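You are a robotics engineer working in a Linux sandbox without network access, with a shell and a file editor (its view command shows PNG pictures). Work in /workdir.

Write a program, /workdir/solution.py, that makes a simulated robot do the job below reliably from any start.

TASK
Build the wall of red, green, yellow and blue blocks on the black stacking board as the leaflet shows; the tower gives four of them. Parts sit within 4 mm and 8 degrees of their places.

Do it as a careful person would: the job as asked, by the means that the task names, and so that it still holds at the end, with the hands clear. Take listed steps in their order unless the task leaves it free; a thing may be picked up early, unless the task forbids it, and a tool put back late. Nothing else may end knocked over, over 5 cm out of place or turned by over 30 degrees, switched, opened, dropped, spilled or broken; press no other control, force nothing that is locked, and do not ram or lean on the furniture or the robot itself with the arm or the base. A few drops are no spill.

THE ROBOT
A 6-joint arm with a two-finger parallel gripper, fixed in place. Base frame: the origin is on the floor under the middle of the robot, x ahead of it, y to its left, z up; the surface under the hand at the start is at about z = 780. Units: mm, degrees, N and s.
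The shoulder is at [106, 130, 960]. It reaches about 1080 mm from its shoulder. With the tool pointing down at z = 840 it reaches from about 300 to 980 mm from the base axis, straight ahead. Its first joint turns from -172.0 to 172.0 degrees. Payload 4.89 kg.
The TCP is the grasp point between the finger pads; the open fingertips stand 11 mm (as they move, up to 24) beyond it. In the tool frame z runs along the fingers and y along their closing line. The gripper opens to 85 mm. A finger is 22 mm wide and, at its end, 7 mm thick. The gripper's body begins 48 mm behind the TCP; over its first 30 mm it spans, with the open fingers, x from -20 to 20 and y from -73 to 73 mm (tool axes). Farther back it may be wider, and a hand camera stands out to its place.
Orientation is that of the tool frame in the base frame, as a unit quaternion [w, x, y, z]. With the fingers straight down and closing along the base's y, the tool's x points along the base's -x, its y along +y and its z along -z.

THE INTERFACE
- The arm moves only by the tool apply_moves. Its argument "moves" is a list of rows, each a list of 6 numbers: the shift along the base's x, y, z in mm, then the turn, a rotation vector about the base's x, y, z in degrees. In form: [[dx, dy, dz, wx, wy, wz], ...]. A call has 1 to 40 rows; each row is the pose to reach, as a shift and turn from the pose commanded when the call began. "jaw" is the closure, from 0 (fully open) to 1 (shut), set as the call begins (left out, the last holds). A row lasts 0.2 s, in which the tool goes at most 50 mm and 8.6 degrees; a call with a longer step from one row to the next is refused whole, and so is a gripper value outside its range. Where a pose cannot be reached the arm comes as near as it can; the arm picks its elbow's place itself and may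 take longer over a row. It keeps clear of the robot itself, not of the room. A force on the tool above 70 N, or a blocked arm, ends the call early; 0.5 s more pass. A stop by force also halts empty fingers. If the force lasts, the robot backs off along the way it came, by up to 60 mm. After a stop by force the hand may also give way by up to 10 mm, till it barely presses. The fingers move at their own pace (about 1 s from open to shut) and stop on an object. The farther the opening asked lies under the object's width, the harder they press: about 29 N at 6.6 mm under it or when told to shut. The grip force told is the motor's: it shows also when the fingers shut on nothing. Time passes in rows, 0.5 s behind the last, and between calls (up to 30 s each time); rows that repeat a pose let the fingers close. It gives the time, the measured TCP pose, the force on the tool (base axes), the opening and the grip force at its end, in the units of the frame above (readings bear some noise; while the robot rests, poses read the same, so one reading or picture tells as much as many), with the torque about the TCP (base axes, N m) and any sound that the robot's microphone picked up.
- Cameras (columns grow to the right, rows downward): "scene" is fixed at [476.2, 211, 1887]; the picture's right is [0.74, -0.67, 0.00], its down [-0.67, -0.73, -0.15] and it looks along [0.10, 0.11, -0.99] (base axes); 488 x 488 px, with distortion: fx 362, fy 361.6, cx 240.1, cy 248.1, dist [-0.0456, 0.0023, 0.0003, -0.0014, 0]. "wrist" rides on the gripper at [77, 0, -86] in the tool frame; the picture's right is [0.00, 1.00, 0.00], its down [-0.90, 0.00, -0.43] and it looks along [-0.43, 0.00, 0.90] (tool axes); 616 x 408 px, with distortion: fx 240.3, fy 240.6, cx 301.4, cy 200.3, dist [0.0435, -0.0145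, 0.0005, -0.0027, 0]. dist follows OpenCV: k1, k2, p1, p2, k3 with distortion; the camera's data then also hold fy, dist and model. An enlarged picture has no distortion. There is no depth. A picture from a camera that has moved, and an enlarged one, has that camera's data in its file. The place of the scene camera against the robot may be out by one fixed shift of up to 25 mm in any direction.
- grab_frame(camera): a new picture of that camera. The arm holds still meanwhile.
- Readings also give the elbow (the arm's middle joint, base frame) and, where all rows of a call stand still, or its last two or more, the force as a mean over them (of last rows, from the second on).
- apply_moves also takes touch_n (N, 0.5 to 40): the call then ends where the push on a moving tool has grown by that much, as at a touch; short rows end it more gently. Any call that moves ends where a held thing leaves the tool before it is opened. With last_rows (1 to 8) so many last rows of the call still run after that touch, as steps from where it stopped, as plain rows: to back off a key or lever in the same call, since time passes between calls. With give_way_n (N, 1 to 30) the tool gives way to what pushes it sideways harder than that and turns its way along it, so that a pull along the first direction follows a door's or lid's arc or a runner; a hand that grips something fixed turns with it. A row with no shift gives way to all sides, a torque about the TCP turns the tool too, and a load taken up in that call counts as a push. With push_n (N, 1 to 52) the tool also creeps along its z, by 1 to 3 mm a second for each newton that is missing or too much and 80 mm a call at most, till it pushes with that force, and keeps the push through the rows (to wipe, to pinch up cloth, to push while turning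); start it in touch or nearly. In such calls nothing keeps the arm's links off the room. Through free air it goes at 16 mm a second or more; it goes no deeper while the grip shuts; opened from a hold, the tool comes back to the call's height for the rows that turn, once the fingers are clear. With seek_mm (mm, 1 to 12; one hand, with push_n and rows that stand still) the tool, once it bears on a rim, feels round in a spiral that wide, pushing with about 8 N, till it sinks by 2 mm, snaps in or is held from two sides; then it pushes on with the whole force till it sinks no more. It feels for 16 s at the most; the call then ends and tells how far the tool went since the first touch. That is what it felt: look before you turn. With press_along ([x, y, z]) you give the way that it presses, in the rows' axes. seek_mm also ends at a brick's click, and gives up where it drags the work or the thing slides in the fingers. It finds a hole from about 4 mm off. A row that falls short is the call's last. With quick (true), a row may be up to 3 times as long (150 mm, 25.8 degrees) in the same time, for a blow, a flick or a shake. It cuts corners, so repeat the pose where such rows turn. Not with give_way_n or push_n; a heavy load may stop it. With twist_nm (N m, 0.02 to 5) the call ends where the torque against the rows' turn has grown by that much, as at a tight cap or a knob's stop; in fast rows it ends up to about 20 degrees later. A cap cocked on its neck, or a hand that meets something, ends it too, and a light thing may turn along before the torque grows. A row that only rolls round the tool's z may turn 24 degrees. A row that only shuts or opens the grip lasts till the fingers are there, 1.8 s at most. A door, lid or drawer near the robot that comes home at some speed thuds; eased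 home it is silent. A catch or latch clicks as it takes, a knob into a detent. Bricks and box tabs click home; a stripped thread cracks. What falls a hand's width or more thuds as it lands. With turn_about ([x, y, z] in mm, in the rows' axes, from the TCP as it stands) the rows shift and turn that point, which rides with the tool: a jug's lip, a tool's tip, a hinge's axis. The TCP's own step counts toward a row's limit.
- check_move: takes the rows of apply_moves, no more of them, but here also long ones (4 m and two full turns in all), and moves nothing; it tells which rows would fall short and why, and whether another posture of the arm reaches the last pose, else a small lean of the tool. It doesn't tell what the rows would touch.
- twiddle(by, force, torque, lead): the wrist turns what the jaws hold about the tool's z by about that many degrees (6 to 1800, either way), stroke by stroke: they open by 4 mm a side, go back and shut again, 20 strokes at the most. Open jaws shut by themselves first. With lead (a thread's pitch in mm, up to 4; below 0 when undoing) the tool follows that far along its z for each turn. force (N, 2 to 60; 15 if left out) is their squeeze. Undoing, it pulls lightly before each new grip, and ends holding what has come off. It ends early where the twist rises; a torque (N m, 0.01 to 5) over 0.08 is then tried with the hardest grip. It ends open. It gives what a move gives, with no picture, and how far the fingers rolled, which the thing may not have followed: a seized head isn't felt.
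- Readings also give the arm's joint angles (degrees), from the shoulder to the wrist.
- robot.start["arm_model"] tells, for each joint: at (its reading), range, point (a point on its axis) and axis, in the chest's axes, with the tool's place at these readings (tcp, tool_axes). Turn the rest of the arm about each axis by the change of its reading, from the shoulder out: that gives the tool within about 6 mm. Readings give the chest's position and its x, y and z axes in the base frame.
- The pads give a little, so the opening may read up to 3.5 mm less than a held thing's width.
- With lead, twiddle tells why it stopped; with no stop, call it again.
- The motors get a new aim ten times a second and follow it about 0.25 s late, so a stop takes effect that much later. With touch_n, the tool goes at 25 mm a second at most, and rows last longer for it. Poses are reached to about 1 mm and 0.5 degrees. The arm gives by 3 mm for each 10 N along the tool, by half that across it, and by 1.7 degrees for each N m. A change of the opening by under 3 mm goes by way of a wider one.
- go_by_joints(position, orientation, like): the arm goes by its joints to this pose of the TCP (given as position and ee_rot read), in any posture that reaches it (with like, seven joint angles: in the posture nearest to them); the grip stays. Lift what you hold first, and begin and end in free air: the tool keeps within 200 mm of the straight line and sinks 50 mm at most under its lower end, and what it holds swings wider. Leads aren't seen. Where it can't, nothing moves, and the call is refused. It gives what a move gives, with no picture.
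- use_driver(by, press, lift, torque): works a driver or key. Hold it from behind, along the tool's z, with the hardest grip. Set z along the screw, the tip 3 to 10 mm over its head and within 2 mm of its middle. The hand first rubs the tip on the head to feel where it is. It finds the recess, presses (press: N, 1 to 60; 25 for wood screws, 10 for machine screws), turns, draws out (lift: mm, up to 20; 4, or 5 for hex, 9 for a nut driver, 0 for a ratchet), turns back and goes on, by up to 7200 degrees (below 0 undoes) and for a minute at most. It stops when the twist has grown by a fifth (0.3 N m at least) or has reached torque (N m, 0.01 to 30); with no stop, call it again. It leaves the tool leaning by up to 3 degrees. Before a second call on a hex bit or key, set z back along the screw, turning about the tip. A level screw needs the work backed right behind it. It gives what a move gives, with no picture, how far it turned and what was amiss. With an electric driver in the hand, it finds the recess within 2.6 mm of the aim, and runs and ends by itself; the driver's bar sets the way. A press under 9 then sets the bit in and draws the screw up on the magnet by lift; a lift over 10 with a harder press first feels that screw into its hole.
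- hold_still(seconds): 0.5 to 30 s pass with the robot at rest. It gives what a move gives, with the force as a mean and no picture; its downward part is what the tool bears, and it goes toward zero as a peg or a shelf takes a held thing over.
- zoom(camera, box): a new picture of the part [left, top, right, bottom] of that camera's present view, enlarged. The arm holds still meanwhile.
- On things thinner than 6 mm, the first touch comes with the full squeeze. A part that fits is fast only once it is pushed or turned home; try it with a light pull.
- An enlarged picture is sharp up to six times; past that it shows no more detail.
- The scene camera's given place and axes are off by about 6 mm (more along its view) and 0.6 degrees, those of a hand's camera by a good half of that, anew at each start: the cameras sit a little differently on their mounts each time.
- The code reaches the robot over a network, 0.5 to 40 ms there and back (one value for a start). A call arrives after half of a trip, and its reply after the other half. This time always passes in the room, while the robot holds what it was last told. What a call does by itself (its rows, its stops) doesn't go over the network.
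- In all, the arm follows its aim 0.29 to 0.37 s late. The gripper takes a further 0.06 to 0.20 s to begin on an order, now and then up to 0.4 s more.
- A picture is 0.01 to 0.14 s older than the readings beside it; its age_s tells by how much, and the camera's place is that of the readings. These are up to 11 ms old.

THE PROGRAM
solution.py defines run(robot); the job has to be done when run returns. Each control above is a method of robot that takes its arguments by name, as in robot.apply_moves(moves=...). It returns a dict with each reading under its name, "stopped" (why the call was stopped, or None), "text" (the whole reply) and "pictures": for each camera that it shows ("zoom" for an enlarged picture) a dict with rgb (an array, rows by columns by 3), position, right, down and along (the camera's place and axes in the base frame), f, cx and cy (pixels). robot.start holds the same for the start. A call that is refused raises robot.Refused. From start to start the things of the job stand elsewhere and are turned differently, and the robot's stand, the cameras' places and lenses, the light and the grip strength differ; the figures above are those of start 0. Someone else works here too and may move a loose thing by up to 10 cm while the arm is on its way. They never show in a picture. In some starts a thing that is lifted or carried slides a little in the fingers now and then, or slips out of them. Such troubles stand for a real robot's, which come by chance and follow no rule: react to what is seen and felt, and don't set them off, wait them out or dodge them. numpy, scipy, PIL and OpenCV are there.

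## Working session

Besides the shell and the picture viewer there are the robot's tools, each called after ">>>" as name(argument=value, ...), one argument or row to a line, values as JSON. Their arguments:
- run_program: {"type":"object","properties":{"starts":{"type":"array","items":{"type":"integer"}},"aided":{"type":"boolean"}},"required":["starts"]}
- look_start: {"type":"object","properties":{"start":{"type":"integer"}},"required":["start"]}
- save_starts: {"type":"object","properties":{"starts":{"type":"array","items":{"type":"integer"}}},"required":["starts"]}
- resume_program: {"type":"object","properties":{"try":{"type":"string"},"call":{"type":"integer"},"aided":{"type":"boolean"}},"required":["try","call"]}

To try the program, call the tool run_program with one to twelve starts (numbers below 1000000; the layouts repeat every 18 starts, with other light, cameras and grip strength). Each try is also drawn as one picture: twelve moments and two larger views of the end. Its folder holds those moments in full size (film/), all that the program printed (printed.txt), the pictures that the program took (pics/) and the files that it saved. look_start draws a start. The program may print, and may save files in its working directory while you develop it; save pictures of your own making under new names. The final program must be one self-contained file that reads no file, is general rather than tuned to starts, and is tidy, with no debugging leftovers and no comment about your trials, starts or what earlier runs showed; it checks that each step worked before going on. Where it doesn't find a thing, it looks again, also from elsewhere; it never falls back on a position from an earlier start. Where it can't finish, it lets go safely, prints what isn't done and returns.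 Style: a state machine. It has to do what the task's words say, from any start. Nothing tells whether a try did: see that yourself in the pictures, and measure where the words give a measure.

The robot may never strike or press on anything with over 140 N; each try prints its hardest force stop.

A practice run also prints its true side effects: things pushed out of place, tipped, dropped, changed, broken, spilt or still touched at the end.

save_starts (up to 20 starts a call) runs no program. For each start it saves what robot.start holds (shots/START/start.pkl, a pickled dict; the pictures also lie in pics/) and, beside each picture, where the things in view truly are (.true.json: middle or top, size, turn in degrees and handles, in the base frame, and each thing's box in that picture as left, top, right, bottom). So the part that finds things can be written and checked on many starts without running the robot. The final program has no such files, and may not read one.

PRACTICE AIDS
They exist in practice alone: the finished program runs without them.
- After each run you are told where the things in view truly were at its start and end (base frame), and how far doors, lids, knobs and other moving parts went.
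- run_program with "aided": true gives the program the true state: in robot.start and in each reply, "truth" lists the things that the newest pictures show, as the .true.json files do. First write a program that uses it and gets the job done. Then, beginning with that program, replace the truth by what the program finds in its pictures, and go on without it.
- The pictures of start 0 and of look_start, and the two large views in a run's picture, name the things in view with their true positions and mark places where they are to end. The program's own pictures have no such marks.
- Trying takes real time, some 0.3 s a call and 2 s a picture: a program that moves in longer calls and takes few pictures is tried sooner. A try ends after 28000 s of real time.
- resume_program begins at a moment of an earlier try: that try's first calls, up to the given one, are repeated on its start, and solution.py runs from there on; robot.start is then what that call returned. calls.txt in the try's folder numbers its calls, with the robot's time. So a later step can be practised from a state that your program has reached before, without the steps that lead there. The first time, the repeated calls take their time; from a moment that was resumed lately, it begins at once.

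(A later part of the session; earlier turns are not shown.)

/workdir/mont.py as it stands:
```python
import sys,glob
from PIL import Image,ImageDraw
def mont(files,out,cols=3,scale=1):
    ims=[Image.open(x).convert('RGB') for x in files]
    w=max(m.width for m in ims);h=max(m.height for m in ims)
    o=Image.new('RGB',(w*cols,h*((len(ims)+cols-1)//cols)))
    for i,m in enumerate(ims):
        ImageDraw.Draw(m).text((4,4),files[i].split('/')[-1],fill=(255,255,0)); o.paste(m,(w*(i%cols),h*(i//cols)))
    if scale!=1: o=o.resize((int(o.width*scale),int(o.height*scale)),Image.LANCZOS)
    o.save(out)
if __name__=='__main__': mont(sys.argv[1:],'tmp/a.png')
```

>>> run_program(
  starts=[0,1,2,3,4,5,6,7,8],
  aided=true,
)

```text
start 0: the program ran to its end; ended at 25 s after 18 calls; force stops 0; side effects: none; picture: runs/006_start0/film.png
truly, at the start (base frame, mm): stacking board middle [521.0, 329.0, 789.0], turned 122.0 degrees; green wooden block middle [546.0, 582.0, 797.0], turned 66.0 degrees; yellow wooden block middle [876.0, -3.0, 802.0], turned 56.0 degrees; blue wooden block middle [507.0, 726.0, 937.0], turned 70.0 degrees; red wooden block middle [507.0, 726.0, 902.0], turned 65.0 degrees; red wooden block middle [507.0, 726.0, 867.0], turned 63.0 degrees; green wooden block middle [827.0, 447.0, 797.0], turned -36.0 degrees; yellow wooden block middle [741.0, 381.0, 797.0], turned -39.0 degrees; blue wooden block middle [390.0, 524.0, 797.0], turned -111.0 degrees; red wooden block middle [507.0, 727.0, 832.0], turned 66.0 degrees; orange wooden block middle [822.0, 42.0, 802.0], turned 45.0 degrees
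truly, at the end (base frame, mm): stacking board middle [521.0, 329.0, 789.0], turned 122.0 degrees; green wooden block middle [546.0, 582.0, 797.0], turned 66.0 degrees; yellow wooden block middle [876.0, -3.0, 802.0], turned 56.0 degrees; blue wooden block middle [507.0, 726.0, 937.0], turned 70.0 degrees; red wooden block middle [507.0, 726.0, 902.0], turned 65.0 degrees; red wooden block middle [507.0, 726.0, 867.0], turned 63.0 degrees; green wooden block middle [827.0, 447.0, 797.0], turned -36.0 degrees; yellow wooden block middle [741.0, 381.0, 797.0], turned -39.0 degrees; blue wooden block middle [390.0, 524.0, 797.0], turned -111.0 degrees; red wooden block middle [507.0, 727.0, 832.0], turned 66.0 degrees; orange wooden block middle [822.0, 42.0, 802.0], turned 45.0 degrees; white wooden block middle [860.0, 94.0, 802.0], turned 57.0 degrees; block tray middle [897.0, 82.0, 793.0], turned 52.0 degrees; green test key middle [1202.0, -64.0, 816.0], slid to -0.0 (shut 0.0, open 2.0); tester power switch middle [1254.0, -16.0, 825.0], turned to -18.0 degrees (shut -18.0, open 18.0)
truly, parts that move: green test key slides from 0 (shut) to 2 (open) mm: -0 at the start, -0 to -0 on the way, -0 at the end; tester power switch turns from -18 (shut) to 18 (open) degrees: -18 at the start, -18 to -18 on the way, -18 at the end

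start 1: the program ran to its end; ended at 25 s after 18 calls; force stops 0; side effects: none; picture: runs/006_start1/film.png
truly, at the start (base frame, mm): stacking board middle [655.0, 239.0, 789.0], turned -63.0 degrees; green wooden block middle [557.0, 371.0, 797.0], turned -141.0 degrees; yellow wooden block middle [814.0, -13.0, 802.0], turned -102.0 degrees; blue wooden block middle [498.0, 690.0, 937.0], turned 42.0 degrees; red wooden block middle [499.0, 691.0, 902.0], turned 37.0 degrees; red wooden block middle [498.0, 690.0, 867.0], turned 35.0 degrees; green wooden block middle [427.0, 287.0, 797.0], turned -93.0 degrees; yellow wooden block middle [620.0, -94.0, 797.0], turned -176.0 degrees; blue wooden block middle [281.0, 458.0, 797.0], turned 160.0 degrees; red wooden block middle [499.0, 691.0, 832.0], turned 38.0 degrees
truly, at the end (base frame, mm): stacking board middle [655.0, 239.0, 789.0], turned -63.0 degrees; green wooden block middle [557.0, 371.0, 797.0], turned -141.0 degrees; yellow wooden block middle [814.0, -13.0, 802.0], turned -102.0 degrees; blue wooden block middle [498.0, 690.0, 937.0], turned 42.0 degrees; red wooden block middle [499.0, 691.0, 902.0], turned 37.0 degrees; red wooden block middle [498.0, 690.0, 867.0], turned 35.0 degrees; green wooden block middle [427.0, 287.0, 797.0], turned -93.0 degrees; yellow wooden block middle [620.0, -94.0, 797.0], turned -176.0 degrees; blue wooden block middle [281.0, 458.0, 797.0], turned 160.0 degrees; red wooden block middle [499.0, 691.0, 832.0], turned 38.0 degrees; white wooden block middle [791.0, 52.0, 802.0], turned 50.0 degrees; orange wooden block middle [748.0, 6.0, 802.0], turned 38.0 degrees; block tray middle [827.0, 37.0, 793.0], turned 45.0 degrees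; green test key middle [1131.0, -134.0, 816.0], slid to -0.0 (shut 0.0, open 2.0); pendant enabling bar middle [983.0, 333.0, 835.0], slid to -0.0 (shut 0.0, open 2.0); teach pendant middle [1021.0, 318.0, 806.0], turned 55.0 degrees
truly, parts that move: pendant enabling bar slides from 0 (shut) to 2 (open) mm: -0 at the start, -0 to -0 on the way, -0 at the end; green test key slides from 0 (shut) to 2 (open) mm: -0 at the start, -0 to -0 on the way, -0 at the end

start 2: the program ran to its end; ended at 26 s after 18 calls; force stops 0; side effects: none; picture: runs/006_start2/film.png
truly, at the start (base frame, mm): stacking board middle [525.0, 384.0, 789.0], turned -129.0 degrees; green wooden block middle [391.0, 679.0, 797.0], turned -2.0 degrees; yellow wooden block middle [748.0, 26.0, 802.0], turned 64.0 degrees; blue wooden block middle [443.0, 731.0, 937.0], turned 17.0 degrees; red wooden block middle [443.0, 731.0, 902.0], turned 12.0 degrees; red wooden block middle [442.0, 731.0, 867.0], turned 10.0 degrees; green wooden block middle [350.0, 613.0, 797.0], turned -151.0 degrees; yellow wooden block middle [564.0, 174.0, 797.0], turned -167.0 degrees; blue wooden block middle [371.0, 403.0, 797.0], turned 77.0 degrees; red wooden block middle [443.0, 732.0, 832.0], turned 13.0 degrees; plain wooden block middle [443.0, 732.0, 797.0], turned 9.0 degrees
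truly, at the end (base frame, mm): stacking board middle [525.0, 384.0, 789.0], turned -129.0 degrees; green wooden block middle [391.0, 679.0, 797.0], turned -2.0 degrees; yellow wooden block middle [748.0, 26.0, 802.0], turned 64.0 degrees; blue wooden block middle [443.0, 731.0, 937.0], turned 17.0 degrees; red wooden block middle [443.0, 731.0, 902.0], turned 12.0 degrees; red wooden block middle [442.0, 731.0, 867.0], turned 10.0 degrees; green wooden block middle [350.0, 613.0, 797.0], turned -151.0 degrees; yellow wooden block middle [564.0, 174.0, 797.0], turned -167.0 degrees; blue wooden block middle [371.0, 403.0, 797.0], turned 77.0 degrees; red wooden block middle [443.0, 732.0, 832.0], turned 13.0 degrees; orange wooden block middle [688.0, 63.0, 802.0], turned 53.0 degrees; white wooden block middle [718.0, 119.0, 802.0], turned 65.0 degrees; block tray middle [757.0, 113.0, 793.0], turned 60.0 degrees

start 3: the program ran to its end; ended at 25 s after 18 calls; force stops 0; side effects: none; picture: runs/006_start3/film.png
truly, at the start (base frame, mm): stacking board middle [542.0, 267.0, 789.0], turned -16.0 degrees; green wooden block middle [324.0, 663.0, 797.0], turned 83.0 degrees; yellow wooden block middle [845.0, 72.0, 802.0], turned -64.0 degrees; blue wooden block middle [459.0, 805.0, 937.0], turned 18.0 degrees; red wooden block middle [459.0, 805.0, 902.0], turned 13.0 degrees; red wooden block middle [459.0, 805.0, 867.0], turned 11.0 degrees; green wooden block middle [494.0, 737.0, 797.0], turned 144.0 degrees; yellow wooden block middle [782.0, 354.0, 797.0], turned 135.0 degrees; blue wooden block middle [494.0, 473.0, 797.0], turned -93.0 degrees; red wooden block middle [460.0, 805.0, 832.0], turned 14.0 degrees;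 orange wooden block middle [759.0, 57.0, 802.0], turned 49.0 degrees; white wooden block middle [793.0, 111.0, 802.0], turned 61.0 degrees; block tray middle [831.0, 103.0, 793.0], turned 56.0 degrees
truly, at the end (base frame, mm): stacking board middle [542.0, 267.0, 789.0], turned -16.0 degrees; green wooden block middle [324.0, 663.0, 797.0], turned 83.0 degrees; yellow wooden block middle [845.0, 72.0, 802.0], turned -64.0 degrees; blue wooden block middle [459.0, 805.0, 937.0], turned 18.0 degrees; red wooden block middle [459.0, 805.0, 902.0], turned 13.0 degrees; red wooden block middle [459.0, 805.0, 867.0], turned 11.0 degrees; green wooden block middle [494.0, 737.0, 797.0], turned 144.0 degrees; yellow wooden block middle [782.0, 354.0, 797.0], turned 135.0 degrees; blue wooden block middle [494.0, 473.0, 797.0], turned -93.0 degrees; red wooden block middle [460.0, 805.0, 832.0], turned 14.0 degrees; white wooden block middle [793.0, 111.0, 802.0], turned 61.0 degrees; block tray middle [831.0, 103.0, 793.0], turned 56.0 degrees; orange wooden block middle [759.0, 57.0, 802.0], turned 49.0 degrees; green test key middle [1131.0, 7.0, 816.0], slid to -0.0 (shut 0.0, open 2.0); tester power switch middle [1183.0, 54.0, 825.0], turned to -18.0 degrees (shut -18.0, open 18.0); pendant enabling bar middle [983.0, 474.0, 835.0], slid to -0.0 (shut 0.0, open 2.0)
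truly, parts that move: green test key slides from 0 (shut) to 2 (open) mm: -0 at the start, -0 to -0 on the way, -0 at the end; tester power switch turns from -18 (shut) to 18 (open) degrees: -18 at the start, -18 to -18 on the way, -18 at the end; pendant enabling bar slides from 0 (shut) to 2 (open) mm: -0 at the start, -0 to -0 on the way, -0 at the end

start 4: the program ran to its end; ended at 26 s after 18 calls; force stops 0; side effects: none; picture: runs/006_start4/film.png
truly, at the start (base frame, mm): stacking board middle [582.0, 272.0, 789.0], turned 136.0 degrees; green wooden block middle [413.0, 611.0, 797.0], turned 59.0 degrees; yellow wooden block middle [800.0, -8.0, 802.0], turned 89.0 degrees; blue wooden block middle [486.0, 767.0, 937.0], turned 35.0 degrees; red wooden block middle [486.0, 767.0, 902.0], turned 30.0 degrees; red wooden block middle [486.0, 767.0, 867.0], turned 28.0 degrees; green wooden block middle [592.0, 430.0, 797.0], turned -3.0 degrees; yellow wooden block middle [687.0, 139.0, 797.0], turned 170.0 degrees; blue wooden block middle [416.0, 332.0, 797.0], turned -77.0 degrees; red wooden block middle [487.0, 768.0, 832.0], turned 31.0 degrees; plain wooden block middle [487.0, 768.0, 797.0], turned 27.0 degrees
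truly, at the end (base frame, mm): stacking board middle [582.0, 272.0, 789.0], turned 136.0 degrees; green wooden block middle [413.0, 611.0, 797.0], turned 59.0 degrees; yellow wooden block middle [800.0, -8.0, 802.0], turned 89.0 degrees; blue wooden block middle [486.0, 767.0, 937.0], turned 35.0 degrees; red wooden block middle [486.0, 767.0, 902.0], turned 30.0 degrees; red wooden block middle [486.0, 767.0, 867.0], turned 28.0 degrees; green wooden block middle [592.0, 430.0, 797.0], turned -3.0 degrees; yellow wooden block middle [687.0, 139.0, 797.0], turned 170.0 degrees; blue wooden block middle [416.0, 332.0, 797.0], turned -77.0 degrees; red wooden block middle [487.0, 768.0, 832.0], turned 31.0 degrees; block tray middle [770.0, 14.0, 793.0], turned 47.0 degrees; white wooden block middle [734.0, 28.0, 802.0], turned 52.0 degrees; orange wooden block middle [692.0, -20.0, 802.0], turned 40.0 degrees; pendant enabling bar middle [948.0, 368.0, 835.0], slid to -0.0 (shut 0.0, open 2.0)
truly, parts that move: pendant enabling bar slides from 0 (shut) to 2 (open) mm: -0 at the start, -0 to -0 on the way, -0 at the end; green test key slides from 0 (shut) to 2 (open) mm: -0 at the start, -0 to -0 on the way, -0 at the end

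start 5: the program ran to its end; ended at 25 s after 18 calls; force stops 0; side effects: none; picture: runs/006_start5/film.png
truly, at the start (base frame, mm): stacking board middle [474.0, 454.0, 789.0], turned -39.0 degrees; green wooden block middle [280.0, 608.0, 797.0], turned -86.0 degrees; yellow wooden block middle [714.0, 52.0, 802.0], turned -128.0 degrees; blue wooden block middle [361.0, 778.0, 937.0], turned 66.0 degrees; red wooden block middle [361.0, 778.0, 902.0], turned 61.0 degrees; red wooden block middle [360.0, 778.0, 867.0], turned 59.0 degrees; green wooden block middle [385.0, 708.0, 797.0], turned 123.0 degrees; yellow wooden block middle [465.0, 121.0, 797.0], turned 51.0 degrees; blue wooden block middle [224.0, 735.0, 797.0], turned -53.0 degrees; red wooden block middle [361.0, 779.0, 832.0], turned 62.0 degrees
truly, at the end (base frame, mm): stacking board middle [474.0, 454.0, 789.0], turned -39.0 degrees; green wooden block middle [280.0, 608.0, 797.0], turned -86.0 degrees; yellow wooden block middle [714.0, 52.0, 802.0], turned -128.0 degrees; blue wooden block middle [361.0, 778.0, 937.0], turned 66.0 degrees; red wooden block middle [361.0, 778.0, 902.0], turned 61.0 degrees; red wooden block middle [360.0, 778.0, 867.0], turned 59.0 degrees; green wooden block middle [385.0, 708.0, 797.0], turned 123.0 degrees; blue wooden block middle [224.0, 735.0, 797.0], turned -53.0 degrees; red wooden block middle [361.0, 779.0, 832.0], turned 62.0 degrees; orange wooden block middle [639.0, 76.0, 802.0], turned 49.0 degrees; white wooden block middle [673.0, 130.0, 802.0], turned 61.0 degrees; block tray middle [711.0, 121.0, 793.0], turned 56.0 degrees; green test key middle [1025.0, -29.0, 816.0], slid to -0.0 (shut 0.0, open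 2.0); pendant enabling bar middle [877.0, 438.0, 835.0], slid to -0.0 (shut 0.0, open 2.0)
truly, parts that move: pendant enabling bar slides from 0 (shut) to 2 (open) mm: -0 at the start, -0 to -0 on the way, -0 at the end; green test key slides from 0 (shut) to 2 (open) mm: -0 at the start, -0 to -0 on the way, -0 at the end

start 6: the program ran to its end; ended at 26 s after 18 calls; force stops 0; side effects: none; picture: runs/006_start6/film.png
truly, at the start (base frame, mm): stacking board middle [551.0, 252.0, 789.0], turned -132.0 degrees; green wooden block middle [414.0, 606.0, 797.0], turned -112.0 degrees; yellow wooden block middle [729.0, 49.0, 802.0], turned -87.0 degrees; blue wooden block middle [424.0, 817.0, 937.0], turned 36.0 degrees; red wooden block middle [425.0, 817.0, 902.0], turned 31.0 degrees; red wooden block middle [424.0, 817.0, 867.0], turned 29.0 degrees; green wooden block middle [341.0, 454.0, 797.0], turned 84.0 degrees; yellow wooden block middle [531.0, 462.0, 797.0], turned 75.0 degrees; blue wooden block middle [214.0, 536.0, 797.0], turned -131.0 degrees; red wooden block middle [425.0, 818.0, 832.0], turned 32.0 degrees; white wooden block middle [668.0, 97.0, 802.0], turned 71.0 degrees; orange wooden block middle [645.0, 38.0, 802.0], turned 59.0 degrees; block tray middle [707.0, 96.0, 793.0], turned 66.0 degrees
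truly, at the end (base frame, mm): stacking board middle [551.0, 252.0, 789.0], turned -132.0 degrees; green wooden block middle [414.0, 606.0, 797.0], turned -112.0 degrees; yellow wooden block middle [729.0, 49.0, 802.0], turned -87.0 degrees; blue wooden block middle [424.0, 817.0, 937.0], turned 36.0 degrees; red wooden block middle [425.0, 817.0, 902.0], turned 31.0 degrees; red wooden block middle [424.0, 817.0, 867.0], turned 29.0 degrees; green wooden block middle [341.0, 454.0, 797.0], turned 84.0 degrees; yellow wooden block middle [531.0, 462.0, 797.0], turned 75.0 degrees; blue wooden block middle [214.0, 536.0, 797.0], turned -131.0 degrees; red wooden block middle [425.0, 818.0, 832.0], turned 32.0 degrees; white wooden block middle [668.0, 97.0, 802.0], turned 71.0 degrees; block tray middle [707.0, 96.0, 793.0], turned 66.0 degrees; orange wooden block middle [645.0, 38.0, 802.0], turned 59.0 degrees; green test key middle [1025.0, -29.0, 816.0], slid to -0.0 (shut 0.0, open 2.0); pendant enabling bar middle [877.0, 438.0, 835.0], slid to -0.0 (shut 0.0, open 2.0)
truly, parts that move: pendant enabling bar slides from 0 (shut) to 2 (open) mm: -0 at the start, -0 to -0 on the way, -0 at the end; green test key slides from 0 (shut) to 2 (open) mm: -0 at the start, -0 to -0 on the way, -0 at the end

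start 7: the program ran to its end; ended at 27 s after 18 calls; force stops 0; side effects: none; picture: runs/006_start7/film.png
truly, at the start (base frame, mm): stacking board middle [483.0, 277.0, 789.0], turned 50.0 degrees; green wooden block middle [513.0, 480.0, 797.0], turned -122.0 degrees; yellow wooden block middle [828.0, 60.0, 802.0], turned -113.0 degrees; blue wooden block middle [426.0, 785.0, 937.0], turned 14.0 degrees; red wooden block middle [426.0, 785.0, 902.0], turned 9.0 degrees; red wooden block middle [425.0, 785.0, 867.0], turned 7.0 degrees; green wooden block middle [380.0, 728.0, 797.0], turned 165.0 degrees; yellow wooden block middle [740.0, 213.0, 797.0], turned -134.0 degrees; blue wooden block middle [471.0, 541.0, 797.0], turned 69.0 degrees; red wooden block middle [427.0, 785.0, 832.0], turned 10.0 degrees
truly, at the end (base frame, mm): stacking board middle [483.0, 277.0, 789.0], turned 50.0 degrees; green wooden block middle [513.0, 480.0, 797.0], turned -122.0 degrees; yellow wooden block middle [828.0, 60.0, 802.0], turned -113.0 degrees; blue wooden block middle [426.0, 785.0, 937.0], turned 14.0 degrees; red wooden block middle [426.0, 785.0, 902.0], turned 9.0 degrees; red wooden block middle [425.0, 785.0, 867.0], turned 7.0 degrees; green wooden block middle [380.0, 728.0, 797.0], turned 165.0 degrees; yellow wooden block middle [740.0, 213.0, 797.0], turned -134.0 degrees; blue wooden block middle [471.0, 541.0, 797.0], turned 69.0 degrees; red wooden block middle [427.0, 785.0, 832.0], turned 10.0 degrees; block tray middle [784.0, 66.0, 793.0], turned 36.0 degrees; white wooden block middle [752.0, 88.0, 802.0], turned 41.0 degrees; orange wooden block middle [701.0, 49.0, 802.0], turned 29.0 degrees; tester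 power switch middle [1112.0, -16.0, 825.0], turned to -18.0 degrees (shut -18.0, open 18.0); pendant enabling bar middle [912.0, 403.0, 835.0], slid to -0.0 (shut 0.0, open 2.0); teach pendant middle [950.0, 388.0, 806.0], turned 55.0 degrees
truly, parts that move: pendant enabling bar slides from 0 (shut) to 2 (open) mm: -0 at the start, -0 to -0 on the way, -0 at the end; tester power switch turns from -18 (shut) to 18 (open) degrees: -18 at the start, -18 to -18 on the way, -18 at the end

start 8: the program ran to its end; ended at 26 s after 18 calls; force stops 0; side effects: none; picture: runs/006_start8/film.png
truly, at the start (base frame, mm): stacking board middle [411.0, 280.0, 789.0], turned -29.0 degrees; green wooden block middle [290.0, 496.0, 797.0], turned 0.0 degrees; yellow wooden block middle [858.0, 42.0, 802.0], turned 52.0 degrees; blue wooden block middle [472.0, 779.0, 937.0], turned 58.0 degrees; red wooden block middle [472.0, 780.0, 902.0], turned 53.0 degrees; red wooden block middle [472.0, 779.0, 867.0], turned 51.0 degrees; green wooden block middle [460.0, 392.0, 797.0], turned 63.0 degrees; yellow wooden block middle [545.0, 178.0, 797.0], turned 148.0 degrees; blue wooden block middle [641.0, 347.0, 797.0], turned 178.0 degrees; red wooden block middle [472.0, 780.0, 832.0], turned 54.0 degrees
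truly, at the end (base frame, mm): stacking board middle [411.0, 280.0, 789.0], turned -29.0 degrees; green wooden block middle [290.0, 496.0, 797.0], turned 0.0 degrees; yellow wooden block middle [858.0, 42.0, 802.0], turned 52.0 degrees; blue wooden block middle [472.0, 779.0, 937.0], turned 58.0 degrees; red wooden block middle [472.0, 780.0, 902.0], turned 53.0 degrees; red wooden block middle [472.0, 779.0, 867.0], turned 51.0 degrees; green wooden block middle [460.0, 392.0, 797.0], turned 63.0 degrees; yellow wooden block middle [545.0, 178.0, 797.0], turned 148.0 degrees; blue wooden block middle [641.0, 347.0, 797.0], turned 178.0 degrees; red wooden block middle [472.0, 780.0, 832.0], turned 54.0 degrees; white wooden block middle [786.0, 35.0, 802.0], turned 33.0 degrees; block tray middle [815.0, 9.0, 793.0], turned 28.0 degrees; orange wooden block middle [730.0, 3.0, 802.0], turned 21.0 degrees; pendant enabling bar middle [948.0, 368.0, 835.0], slid to -0.0 (shut 0.0, open 2.0); teach pendant middle [986.0, 353.0, 806.0], turned 55.0 degrees; tester cord middle [1231.0, 11.0, 793.0]
truly, parts that move: pendant enabling bar slides from 0 (shut) to 2 (open) mm: -0 at the start, -0 to -0 on the way, -0 at the end
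```

>>> run_program(
  starts=[9,10,11,12,13,14,15,16,17],
  aided=true,
)

```text
start 9: the program ran to its end; ended at 23 s after 18 calls; force stops 0; side effects: none; picture: runs/007_start9/film.png
truly, at the start (base frame, mm): stacking board middle [490.0, 451.0, 789.0], turned 156.0 degrees; green wooden block middle [354.0, 771.0, 797.0], turned 152.0 degrees; yellow wooden block middle [815.0, 211.0, 802.0], turned 33.0 degrees; blue wooden block middle [411.0, 806.0, 937.0], turned 47.0 degrees; red wooden block middle [411.0, 806.0, 902.0], turned 42.0 degrees; red wooden block middle [411.0, 806.0, 867.0], turned 40.0 degrees; green wooden block middle [309.0, 916.0, 797.0], turned 43.0 degrees; yellow wooden block middle [642.0, 297.0, 797.0], turned 40.0 degrees; blue wooden block middle [508.0, 600.0, 797.0], turned -123.0 degrees; red wooden block middle [411.0, 807.0, 832.0], turned 43.0 degrees; orange wooden block middle [707.0, 196.0, 802.0], turned 30.0 degrees; white wooden block middle [757.0, 236.0, 802.0], turned 42.0 degrees; block tray middle [790.0, 216.0, 793.0], turned 37.0 degrees
truly, at the end (base frame, mm): stacking board middle [490.0, 451.0, 789.0], turned 156.0 degrees; green wooden block middle [354.0, 771.0, 797.0], turned 152.0 degrees; yellow wooden block middle [815.0, 211.0, 802.0], turned 33.0 degrees; blue wooden block middle [411.0, 806.0, 937.0], turned 47.0 degrees; red wooden block middle [411.0, 806.0, 902.0], turned 42.0 degrees; red wooden block middle [411.0, 806.0, 867.0], turned 40.0 degrees; green wooden block middle [309.0, 916.0, 797.0], turned 43.0 degrees; yellow wooden block middle [642.0, 297.0, 797.0], turned 40.0 degrees; blue wooden block middle [508.0, 600.0, 797.0], turned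 -123.0 degrees; red wooden block middle [411.0, 807.0, 832.0], turned 43.0 degrees; white wooden block middle [757.0, 236.0, 802.0], turned 42.0 degrees; block tray middle [790.0, 216.0, 793.0], turned 37.0 degrees; orange wooden block middle [707.0, 196.0, 802.0], turned 30.0 degrees; pendant enabling bar middle [912.0, 544.0, 835.0], slid to -0.0 (shut 0.0, open 2.0); teach pendant middle [950.0, 530.0, 806.0], turned 55.0 degrees; tester cord middle [1195.0, 188.0, 793.0]
truly, parts that move: pendant enabling bar slides from 0 (shut) to 2 (open) mm: -0 at the start, -0 to -0 on the way, -0 at the end

start 10: the program ran to its end; ended at 25 s after 18 calls; force stops 0; side effects: none; picture: runs/007_start10/film.png
truly, at the start (base frame, mm): stacking board middle [451.0, 378.0, 789.0], turned -178.0 degrees; green wooden block middle [382.0, 661.0, 797.0], turned -62.0 degrees; yellow wooden block middle [776.0, 194.0, 802.0], turned -130.0 degrees; blue wooden block middle [373.0, 769.0, 937.0], turned 65.0 degrees; red wooden block middle [373.0, 770.0, 902.0], turned 60.0 degrees; red wooden block middle [373.0, 769.0, 867.0], turned 58.0 degrees; green wooden block middle [491.0, 571.0, 797.0], turned -106.0 degrees; yellow wooden block middle [645.0, 516.0, 797.0], turned -93.0 degrees; blue wooden block middle [317.0, 610.0, 797.0], turned 34.0 degrees; red wooden block middle [373.0, 770.0, 832.0], turned 61.0 degrees; orange wooden block middle [633.0, 186.0, 802.0], turned 8.0 degrees; white wooden block middle [694.0, 204.0, 802.0], turned 20.0 degrees; block tray middle [717.0, 173.0, 793.0], turned 15.0 degrees
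truly, at the end (base frame, mm): stacking board middle [451.0, 378.0, 789.0], turned -178.0 degrees; green wooden block middle [382.0, 661.0, 797.0], turned -62.0 degrees; yellow wooden block middle [776.0, 194.0, 802.0], turned -130.0 degrees; blue wooden block middle [373.0, 769.0, 937.0], turned 65.0 degrees; red wooden block middle [373.0, 770.0, 902.0], turned 60.0 degrees; red wooden block middle [373.0, 769.0, 867.0], turned 58.0 degrees; green wooden block middle [491.0, 571.0, 797.0], turned -106.0 degrees; yellow wooden block middle [645.0, 516.0, 797.0], turned -93.0 degrees; blue wooden block middle [317.0, 610.0, 797.0], turned 34.0 degrees; red wooden block middle [373.0, 770.0, 832.0], turned 61.0 degrees; white wooden block middle [694.0, 204.0, 802.0], turned 20.0 degrees; block tray middle [717.0, 173.0, 793.0], turned 15.0 degrees; orange wooden block middle [633.0, 186.0, 802.0], turned 8.0 degrees; tester power switch middle [1077.0, 90.0, 825.0], turned to -18.0 degrees (shut -18.0, open 18.0); pendant enabling bar middle [877.0, 509.0, 835.0], slid to -0.0 (shut 0.0, open 2.0); teach pendant middle [915.0, 494.0, 806.0], turned 55.0 degrees
truly, parts that move: pendant enabling bar slides from 0 (shut) to 2 (open) mm: -0 at the start, -0 to -0 on the way, -0 at the end; pendant home key slides from 0 (shut) to 2 (open) mm: -0 at the start, -0 to -0 on the way, -0 at the end; tester power switch turns from -18 (shut) to 18 (open) degrees: -18 at the start, -18 to -18 on the way, -18 at the end

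start 11: the program ran to its end; ended at 25 s after 18 calls; force stops 0; side effects: none; picture: runs/007_start11/film.png
truly, at the start (base frame, mm): stacking board middle [622.0, 197.0, 789.0], turned 81.0 degrees; green wooden block middle [357.0, 619.0, 797.0], turned 164.0 degrees; yellow wooden block middle [782.0, -67.0, 802.0], turned 96.0 degrees; blue wooden block middle [427.0, 718.0, 937.0], turned 14.0 degrees; red wooden block middle [428.0, 718.0, 902.0], turned 9.0 degrees; red wooden block middle [427.0, 718.0, 867.0], turned 7.0 degrees; green wooden block middle [234.0, 506.0, 797.0], turned 11.0 degrees; yellow wooden block middle [840.0, 222.0, 797.0], turned 44.0 degrees; blue wooden block middle [679.0, 417.0, 797.0], turned 94.0 degrees; red wooden block middle [428.0, 719.0, 832.0], turned 10.0 degrees; orange wooden block middle [734.0, -3.0, 802.0], turned 18.0 degrees; white wooden block middle [791.0, 26.0, 802.0], turned 30.0 degrees; block tray middle [819.0, 0.0, 793.0], turned 25.0 degrees
truly, at the end (base frame, mm): stacking board middle [622.0, 197.0, 789.0], turned 81.0 degrees; green wooden block middle [357.0, 619.0, 797.0], turned 164.0 degrees; yellow wooden block middle [782.0, -67.0, 802.0], turned 96.0 degrees; blue wooden block middle [427.0, 718.0, 937.0], turned 14.0 degrees; red wooden block middle [428.0, 718.0, 902.0], turned 9.0 degrees; red wooden block middle [427.0, 718.0, 867.0], turned 7.0 degrees; green wooden block middle [234.0, 506.0, 797.0], turned 11.0 degrees; yellow wooden block middle [840.0, 222.0, 797.0], turned 44.0 degrees; blue wooden block middle [679.0, 417.0, 797.0], turned 94.0 degrees; red wooden block middle [428.0, 719.0, 832.0], turned 10.0 degrees; orange wooden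 block middle [734.0, -3.0, 802.0], turned 18.0 degrees; white wooden block middle [791.0, 26.0, 802.0], turned 30.0 degrees; block tray middle [819.0, 0.0, 793.0], turned 25.0 degrees; green test key middle [1096.0, -99.0, 816.0], slid to -0.0 (shut 0.0, open 2.0); tester power switch middle [1148.0, -52.0, 825.0], turned to -18.0 degrees (shut -18.0, open 18.0)
truly, parts that move: pendant enabling bar slides from 0 (shut) to 2 (open) mm: -0 at the start, -0 to -0 on the way, -0 at the end; green test key slides from 0 (shut) to 2 (open) mm: -0 at the start, -0 to -0 on the way, -0 at the end; tester power switch turns from -18 (shut) to 18 (open) degrees: -18 at the start, -18 to -18 on the way, -18 at the end

start 12: the program ran to its end; ended at 24 s after 18 calls; force stops 0; side effects: none; picture: runs/007_start12/film.png
truly, at the start (base frame, mm): stacking board middle [560.0, 374.0, 789.0], turned -48.0 degrees; green wooden block middle [446.0, 874.0, 797.0], turned -164.0 degrees; yellow wooden block middle [834.0, 108.0, 802.0], turned 179.0 degrees; blue wooden block middle [432.0, 758.0, 937.0], turned 45.0 degrees; red wooden block middle [433.0, 758.0, 902.0], turned 40.0 degrees; red wooden block middle [432.0, 758.0, 867.0], turned 38.0 degrees; green wooden block middle [381.0, 478.0, 797.0], turned -145.0 degrees; yellow wooden block middle [528.0, 265.0, 797.0], turned 93.0 degrees; blue wooden block middle [404.0, 380.0, 797.0], turned -141.0 degrees; red wooden block middle [433.0, 758.0, 832.0], turned 41.0 degrees
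truly, at the end (base frame, mm): stacking board middle [560.0, 374.0, 789.0], turned -48.0 degrees; green wooden block middle [446.0, 874.0, 797.0], turned -164.0 degrees; yellow wooden block middle [834.0, 108.0, 802.0], turned 179.0 degrees; blue wooden block middle [432.0, 758.0, 937.0], turned 45.0 degrees; red wooden block middle [433.0, 758.0, 902.0], turned 40.0 degrees; red wooden block middle [432.0, 758.0, 867.0], turned 38.0 degrees; yellow wooden block middle [528.0, 265.0, 797.0], turned 93.0 degrees; red wooden block middle [433.0, 758.0, 832.0], turned 41.0 degrees; block tray middle [799.0, 109.0, 793.0], turned 65.0 degrees; white wooden block middle [760.0, 112.0, 802.0], turned 70.0 degrees; orange wooden block middle [735.0, 53.0, 802.0], turned 58.0 degrees; tester power switch middle [1112.0, 54.0, 825.0], turned to -18.0 degrees (shut -18.0, open 18.0); tester cord middle [1195.0, 117.0, 793.0]; teach pendant middle [950.0, 459.0, 806.0], turned 55.0 degrees
truly, parts that move: pendant enabling bar slides from 0 (shut) to 2 (open) mm: -0 at the start, -0 to -0 on the way, -0 at the end; tester power switch turns from -18 (shut) to 18 (open) degrees: -18 at the start, -18 to -18 on the way, -18 at the end

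start 13: the program ran to its end; ended at 27 s after 18 calls; force stops 0; side effects: none; picture: runs/007_start13/film.png
truly, at the start (base frame, mm): stacking board middle [464.0, 493.0, 789.0], turned -31.0 degrees; green wooden block middle [361.0, 437.0, 797.0], turned 54.0 degrees; yellow wooden block middle [950.0, 7.0, 802.0], turned -62.0 degrees; blue wooden block middle [430.0, 685.0, 937.0], turned 33.0 degrees; red wooden block middle [430.0, 685.0, 902.0], turned 28.0 degrees; red wooden block middle [429.0, 685.0, 867.0], turned 26.0 degrees; green wooden block middle [510.0, 232.0, 797.0], turned -142.0 degrees; yellow wooden block middle [688.0, 420.0, 797.0], turned 78.0 degrees; blue wooden block middle [494.0, 639.0, 797.0], turned 57.0 degrees; red wooden block middle [430.0, 686.0, 832.0], turned 29.0 degrees
truly, at the end (base frame, mm): stacking board middle [464.0, 493.0, 789.0], turned -31.0 degrees; green wooden block middle [361.0, 437.0, 797.0], turned 54.0 degrees; yellow wooden block middle [950.0, 7.0, 802.0], turned -62.0 degrees; blue wooden block middle [430.0, 685.0, 937.0], turned 33.0 degrees; red wooden block middle [430.0, 685.0, 902.0], turned 28.0 degrees; red wooden block middle [429.0, 685.0, 867.0], turned 26.0 degrees; green wooden block middle [510.0, 232.0, 797.0], turned -142.0 degrees; yellow wooden block middle [688.0, 420.0, 797.0], turned 78.0 degrees; blue wooden block middle [494.0, 639.0, 797.0], turned 57.0 degrees; red wooden block middle [430.0, 686.0, 832.0], turned 29.0 degrees; white wooden block middle [868.0, 28.0, 802.0], turned 28.0 degrees; block tray middle [895.0, 0.0, 793.0], turned 23.0 degrees; orange wooden block middle [810.0, 1.0, 802.0], turned 16.0 degrees; green test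 key middle [1167.0, -99.0, 816.0], slid to -0.0 (shut 0.0, open 2.0); pendant enabling bar middle [1018.0, 368.0, 835.0], slid to -0.0 (shut 0.0, open 2.0); tester cord middle [1301.0, 11.0, 793.0]
truly, parts that move: green test key slides from 0 (shut) to 2 (open) mm: -0 at the start, -0 to -0 on the way, -0 at the end; pendant enabling bar slides from 0 (shut) to 2 (open) mm: -0 at the start, -0 to -0 on the way, -0 at the end

start 14: the program ran to its end; ended at 27 s after 18 calls; force stops 0; side effects: none; picture: runs/007_start14/film.png
truly, at the start (base frame, mm): stacking board middle [578.0, 376.0, 789.0], turned 52.0 degrees; green wooden block middle [442.0, 515.0, 797.0], turned -143.0 degrees; yellow wooden block middle [855.0, 84.0, 802.0], turned 117.0 degrees; blue wooden block middle [511.0, 671.0, 937.0], turned 53.0 degrees; red wooden block middle [511.0, 671.0, 902.0], turned 48.0 degrees; red wooden block middle [510.0, 671.0, 867.0], turned 46.0 degrees; green wooden block middle [390.0, 373.0, 797.0], turned -10.0 degrees; yellow wooden block middle [738.0, 195.0, 797.0], turned -126.0 degrees; blue wooden block middle [466.0, 767.0, 797.0], turned 85.0 degrees; red wooden block middle [511.0, 672.0, 832.0], turned 49.0 degrees
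truly, at the end (base frame, mm): stacking board middle [578.0, 376.0, 789.0], turned 52.0 degrees; green wooden block middle [442.0, 515.0, 797.0], turned -143.0 degrees; yellow wooden block middle [855.0, 84.0, 802.0], turned 117.0 degrees; blue wooden block middle [511.0, 671.0, 937.0], turned 53.0 degrees; red wooden block middle [511.0, 671.0, 902.0], turned 48.0 degrees; red wooden block middle [510.0, 671.0, 867.0], turned 46.0 degrees; green wooden block middle [390.0, 373.0, 797.0], turned -10.0 degrees; yellow wooden block middle [738.0, 195.0, 797.0], turned -126.0 degrees; blue wooden block middle [466.0, 767.0, 797.0], turned 85.0 degrees; red wooden block middle [511.0, 672.0, 832.0], turned 49.0 degrees; block tray middle [810.0, 53.0, 793.0], turned 55.0 degrees; white wooden block middle [773.0, 62.0, 802.0], turned 60.0 degrees; orange wooden block middle [738.0, 8.0, 802.0], turned 48.0 degrees; pendant enabling bar middle [983.0, 403.0, 835.0], slid to -0.0 (shut 0.0, open 2.0); teach pendant middle [1021.0, 388.0, 806.0], turned 55.0 degrees; tester cord middle [1266.0, 46.0, 793.0]
truly, parts that move: pendant enabling bar slides from 0 (shut) to 2 (open) mm: -0 at the start, -0 to -0 on the way, -0 at the end

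start 15: the program ran to its end; ended at 24 s after 18 calls; force stops 0; side effects: none; picture: runs/007_start15/film.png
truly, at the start (base frame, mm): stacking board middle [697.0, 306.0, 789.0], turned -44.0 degrees; green wooden block middle [570.0, 584.0, 797.0], turned 20.0 degrees; yellow wooden block middle [862.0, 65.0, 802.0], turned -83.0 degrees; blue wooden block middle [504.0, 681.0, 937.0], turned 58.0 degrees; red wooden block middle [504.0, 681.0, 902.0], turned 53.0 degrees; red wooden block middle [504.0, 681.0, 867.0], turned 51.0 degrees; green wooden block middle [439.0, 499.0, 797.0], turned -114.0 degrees; yellow wooden block middle [678.0, 498.0, 797.0], turned -102.0 degrees; blue wooden block middle [578.0, 279.0, 797.0], turned 91.0 degrees; red wooden block middle [504.0, 682.0, 832.0], turned 54.0 degrees
truly, at the end (base frame, mm): stacking board middle [697.0, 306.0, 789.0], turned -44.0 degrees; green wooden block middle [570.0, 584.0, 797.0], turned 20.0 degrees; yellow wooden block middle [862.0, 65.0, 802.0], turned -83.0 degrees; blue wooden block middle [504.0, 681.0, 937.0], turned 58.0 degrees; red wooden block middle [504.0, 681.0, 902.0], turned 53.0 degrees; red wooden block middle [504.0, 681.0, 867.0], turned 51.0 degrees; green wooden block middle [439.0, 499.0, 797.0], turned -114.0 degrees; yellow wooden block middle [678.0, 498.0, 797.0], turned -102.0 degrees; blue wooden block middle [578.0, 279.0, 797.0], turned 91.0 degrees; red wooden block middle [504.0, 682.0, 832.0], turned 54.0 degrees; white wooden block middle [811.0, 116.0, 802.0], turned 51.0 degrees; block tray middle [847.0, 101.0, 793.0], turned 46.0 degrees; orange wooden block middle [768.0, 68.0, 802.0], turned 39.0 degrees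; green test key middle [1167.0, -29.0, 816.0], slid to -0.0 (shut 0.0, open 2.0); pendant enabling bar middle [1018.0, 438.0, 835.0], slid to -0.0 (shut 0.0, open 2.0)
truly, parts that move: pendant enabling bar slides from 0 (shut) to 2 (open) mm: -0 at the start, -0 to -0 on the way, -0 at the end; green test key slides from 0 (shut) to 2 (open) mm: -0 at the start, -0 to -0 on the way, -0 at the end

start 16: the program ran to its end; ended at 28 s after 18 calls; force stops 0; side effects: none; picture: runs/007_start16/film.png
truly, at the start (base frame, mm): stacking board middle [484.0, 469.0, 789.0], turned -132.0 degrees; green wooden block middle [418.0, 647.0, 797.0], turned 102.0 degrees; yellow wooden block middle [886.0, 33.0, 802.0], turned -133.0 degrees; blue wooden block middle [511.0, 734.0, 937.0], turned 53.0 degrees; red wooden block middle [511.0, 734.0, 902.0], turned 48.0 degrees; red wooden block middle [511.0, 734.0, 867.0], turned 46.0 degrees; green wooden block middle [626.0, 218.0, 797.0], turned 130.0 degrees; yellow wooden block middle [792.0, 253.0, 797.0], turned -22.0 degrees; blue wooden block middle [667.0, 529.0, 797.0], turned -163.0 degrees; red wooden block middle [512.0, 735.0, 832.0], turned 49.0 degrees
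truly, at the end (base frame, mm): stacking board middle [484.0, 469.0, 789.0], turned -132.0 degrees; green wooden block middle [418.0, 647.0, 797.0], turned 102.0 degrees; yellow wooden block middle [886.0, 33.0, 802.0], turned -133.0 degrees; blue wooden block middle [511.0, 734.0, 937.0], turned 53.0 degrees; red wooden block middle [511.0, 734.0, 902.0], turned 48.0 degrees; red wooden block middle [511.0, 734.0, 867.0], turned 46.0 degrees; green wooden block middle [626.0, 218.0, 797.0], turned 130.0 degrees; yellow wooden block middle [792.0, 253.0, 797.0], turned -22.0 degrees; blue wooden block middle [667.0, 529.0, 797.0], turned -163.0 degrees; red wooden block middle [512.0, 735.0, 832.0], turned 49.0 degrees; orange wooden block middle [825.0, 70.0, 802.0], turned 31.0 degrees; white wooden block middle [874.0, 111.0, 802.0], turned 43.0 degrees; block tray middle [907.0, 91.0, 793.0], turned 38.0 degrees; green test key middle [1167.0, -28.0, 816.0], slid to -0.0 (shut 0.0, open 2.0); tester power switch middle [1218.0, 19.0, 825.0], turned to -18.0 degrees (shut -18.0, open 18.0); pendant enabling bar middle [1018.0, 439.0, 835.0], slid to -0.0 (shut 0.0, open 2.0)
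truly, parts that move: green test key slides from 0 (shut) to 2 (open) mm: -0 at the start, -0 to -0 on the way, -0 at the end; tester power switch turns from -18 (shut) to 18 (open) degrees: -18 at the start, -18 to -18 on the way, -18 at the end; pendant enabling bar slides from 0 (shut) to 2 (open) mm: -0 at the start, -0 to -0 on the way, -0 at the end

start 17: the program ran to its end; ended at 26 s after 18 calls; force stops 0; side effects: none; picture: runs/007_start17/film.png
truly, at the start (base frame, mm): stacking board middle [527.0, 287.0, 789.0], turned -94.0 degrees; green wooden block middle [327.0, 493.0, 797.0], turned -36.0 degrees; yellow wooden block middle [882.0, 2.0, 802.0], turned 124.0 degrees; blue wooden block middle [454.0, 680.0, 937.0], turned 27.0 degrees; red wooden block middle [454.0, 680.0, 902.0], turned 22.0 degrees; red wooden block middle [454.0, 680.0, 867.0], turned 20.0 degrees; green wooden block middle [457.0, 771.0, 797.0], turned 98.0 degrees; yellow wooden block middle [660.0, 195.0, 797.0], turned -166.0 degrees; blue wooden block middle [627.0, 414.0, 797.0], turned 86.0 degrees; red wooden block middle [455.0, 680.0, 832.0], turned 23.0 degrees; plain wooden block middle [455.0, 680.0, 797.0], turned 19.0 degrees
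truly, at the end (base frame, mm): stacking board middle [527.0, 287.0, 789.0], turned -94.0 degrees; green wooden block middle [327.0, 493.0, 797.0], turned -36.0 degrees; yellow wooden block middle [882.0, 2.0, 802.0], turned 124.0 degrees; blue wooden block middle [454.0, 680.0, 937.0], turned 27.0 degrees; red wooden block middle [454.0, 680.0, 902.0], turned 22.0 degrees; red wooden block middle [454.0, 680.0, 867.0], turned 20.0 degrees; green wooden block middle [457.0, 771.0, 797.0], turned 98.0 degrees; yellow wooden block middle [660.0, 195.0, 797.0], turned -166.0 degrees; blue wooden block middle [627.0, 414.0, 797.0], turned 86.0 degrees; red wooden block middle [455.0, 680.0, 832.0], turned 23.0 degrees; white wooden block middle [844.0, 51.0, 802.0], turned 44.0 degrees; block tray middle [878.0, 32.0, 793.0], turned 39.0 degrees; orange wooden block middle [796.0, 9.0, 802.0], turned 32.0 degrees; green test key middle [1167.0, -99.0, 816.0], slid to -0.0 (shut 0.0, open 2.0); tester power switch middle [1218.0, -52.0, 825.0], turned to -18.0 degrees (shut -18.0, open 18.0); pendant enabling bar middle [1018.0, 368.0, 835.0], slid to -0.0 (shut 0.0, open 2.0)
truly, parts that move: green test key slides from 0 (shut) to 2 (open) mm: -0 at the start, -0 to -0 on the way, -0 at the end; tester power switch turns from -18 (shut) to 18 (open) degrees: -18 at the start, -18 to -18 on the way, -18 at the end; pendant enabling bar slides from 0 (shut) to 2 (open) mm: -0 at the start, -0 to -0 on the way, -0 at the end
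```

```bash
cd /workdir
python3 mont.py $(for s in 9 12 13; do ls runs/007_start$s/pics/*wrist.png | sed -n '2,4p;8p'; done) ; python3 - <<'E'
from mont import mont
import glob
f=[]
for s in (9,12,13):
    g=sorted(glob.glob(f'runs/007_start{s}/pics/*wrist.png')); f+=[g[1],g[2],g[3]]
f+=[sorted(glob.glob(f'runs/007_start{s}/pics/*wrist.png'))[i] for s,i in ((11,7),(14,7),(14,6))]
mont(f,'tmp/a.png')
E
```

```text
(no output)
```

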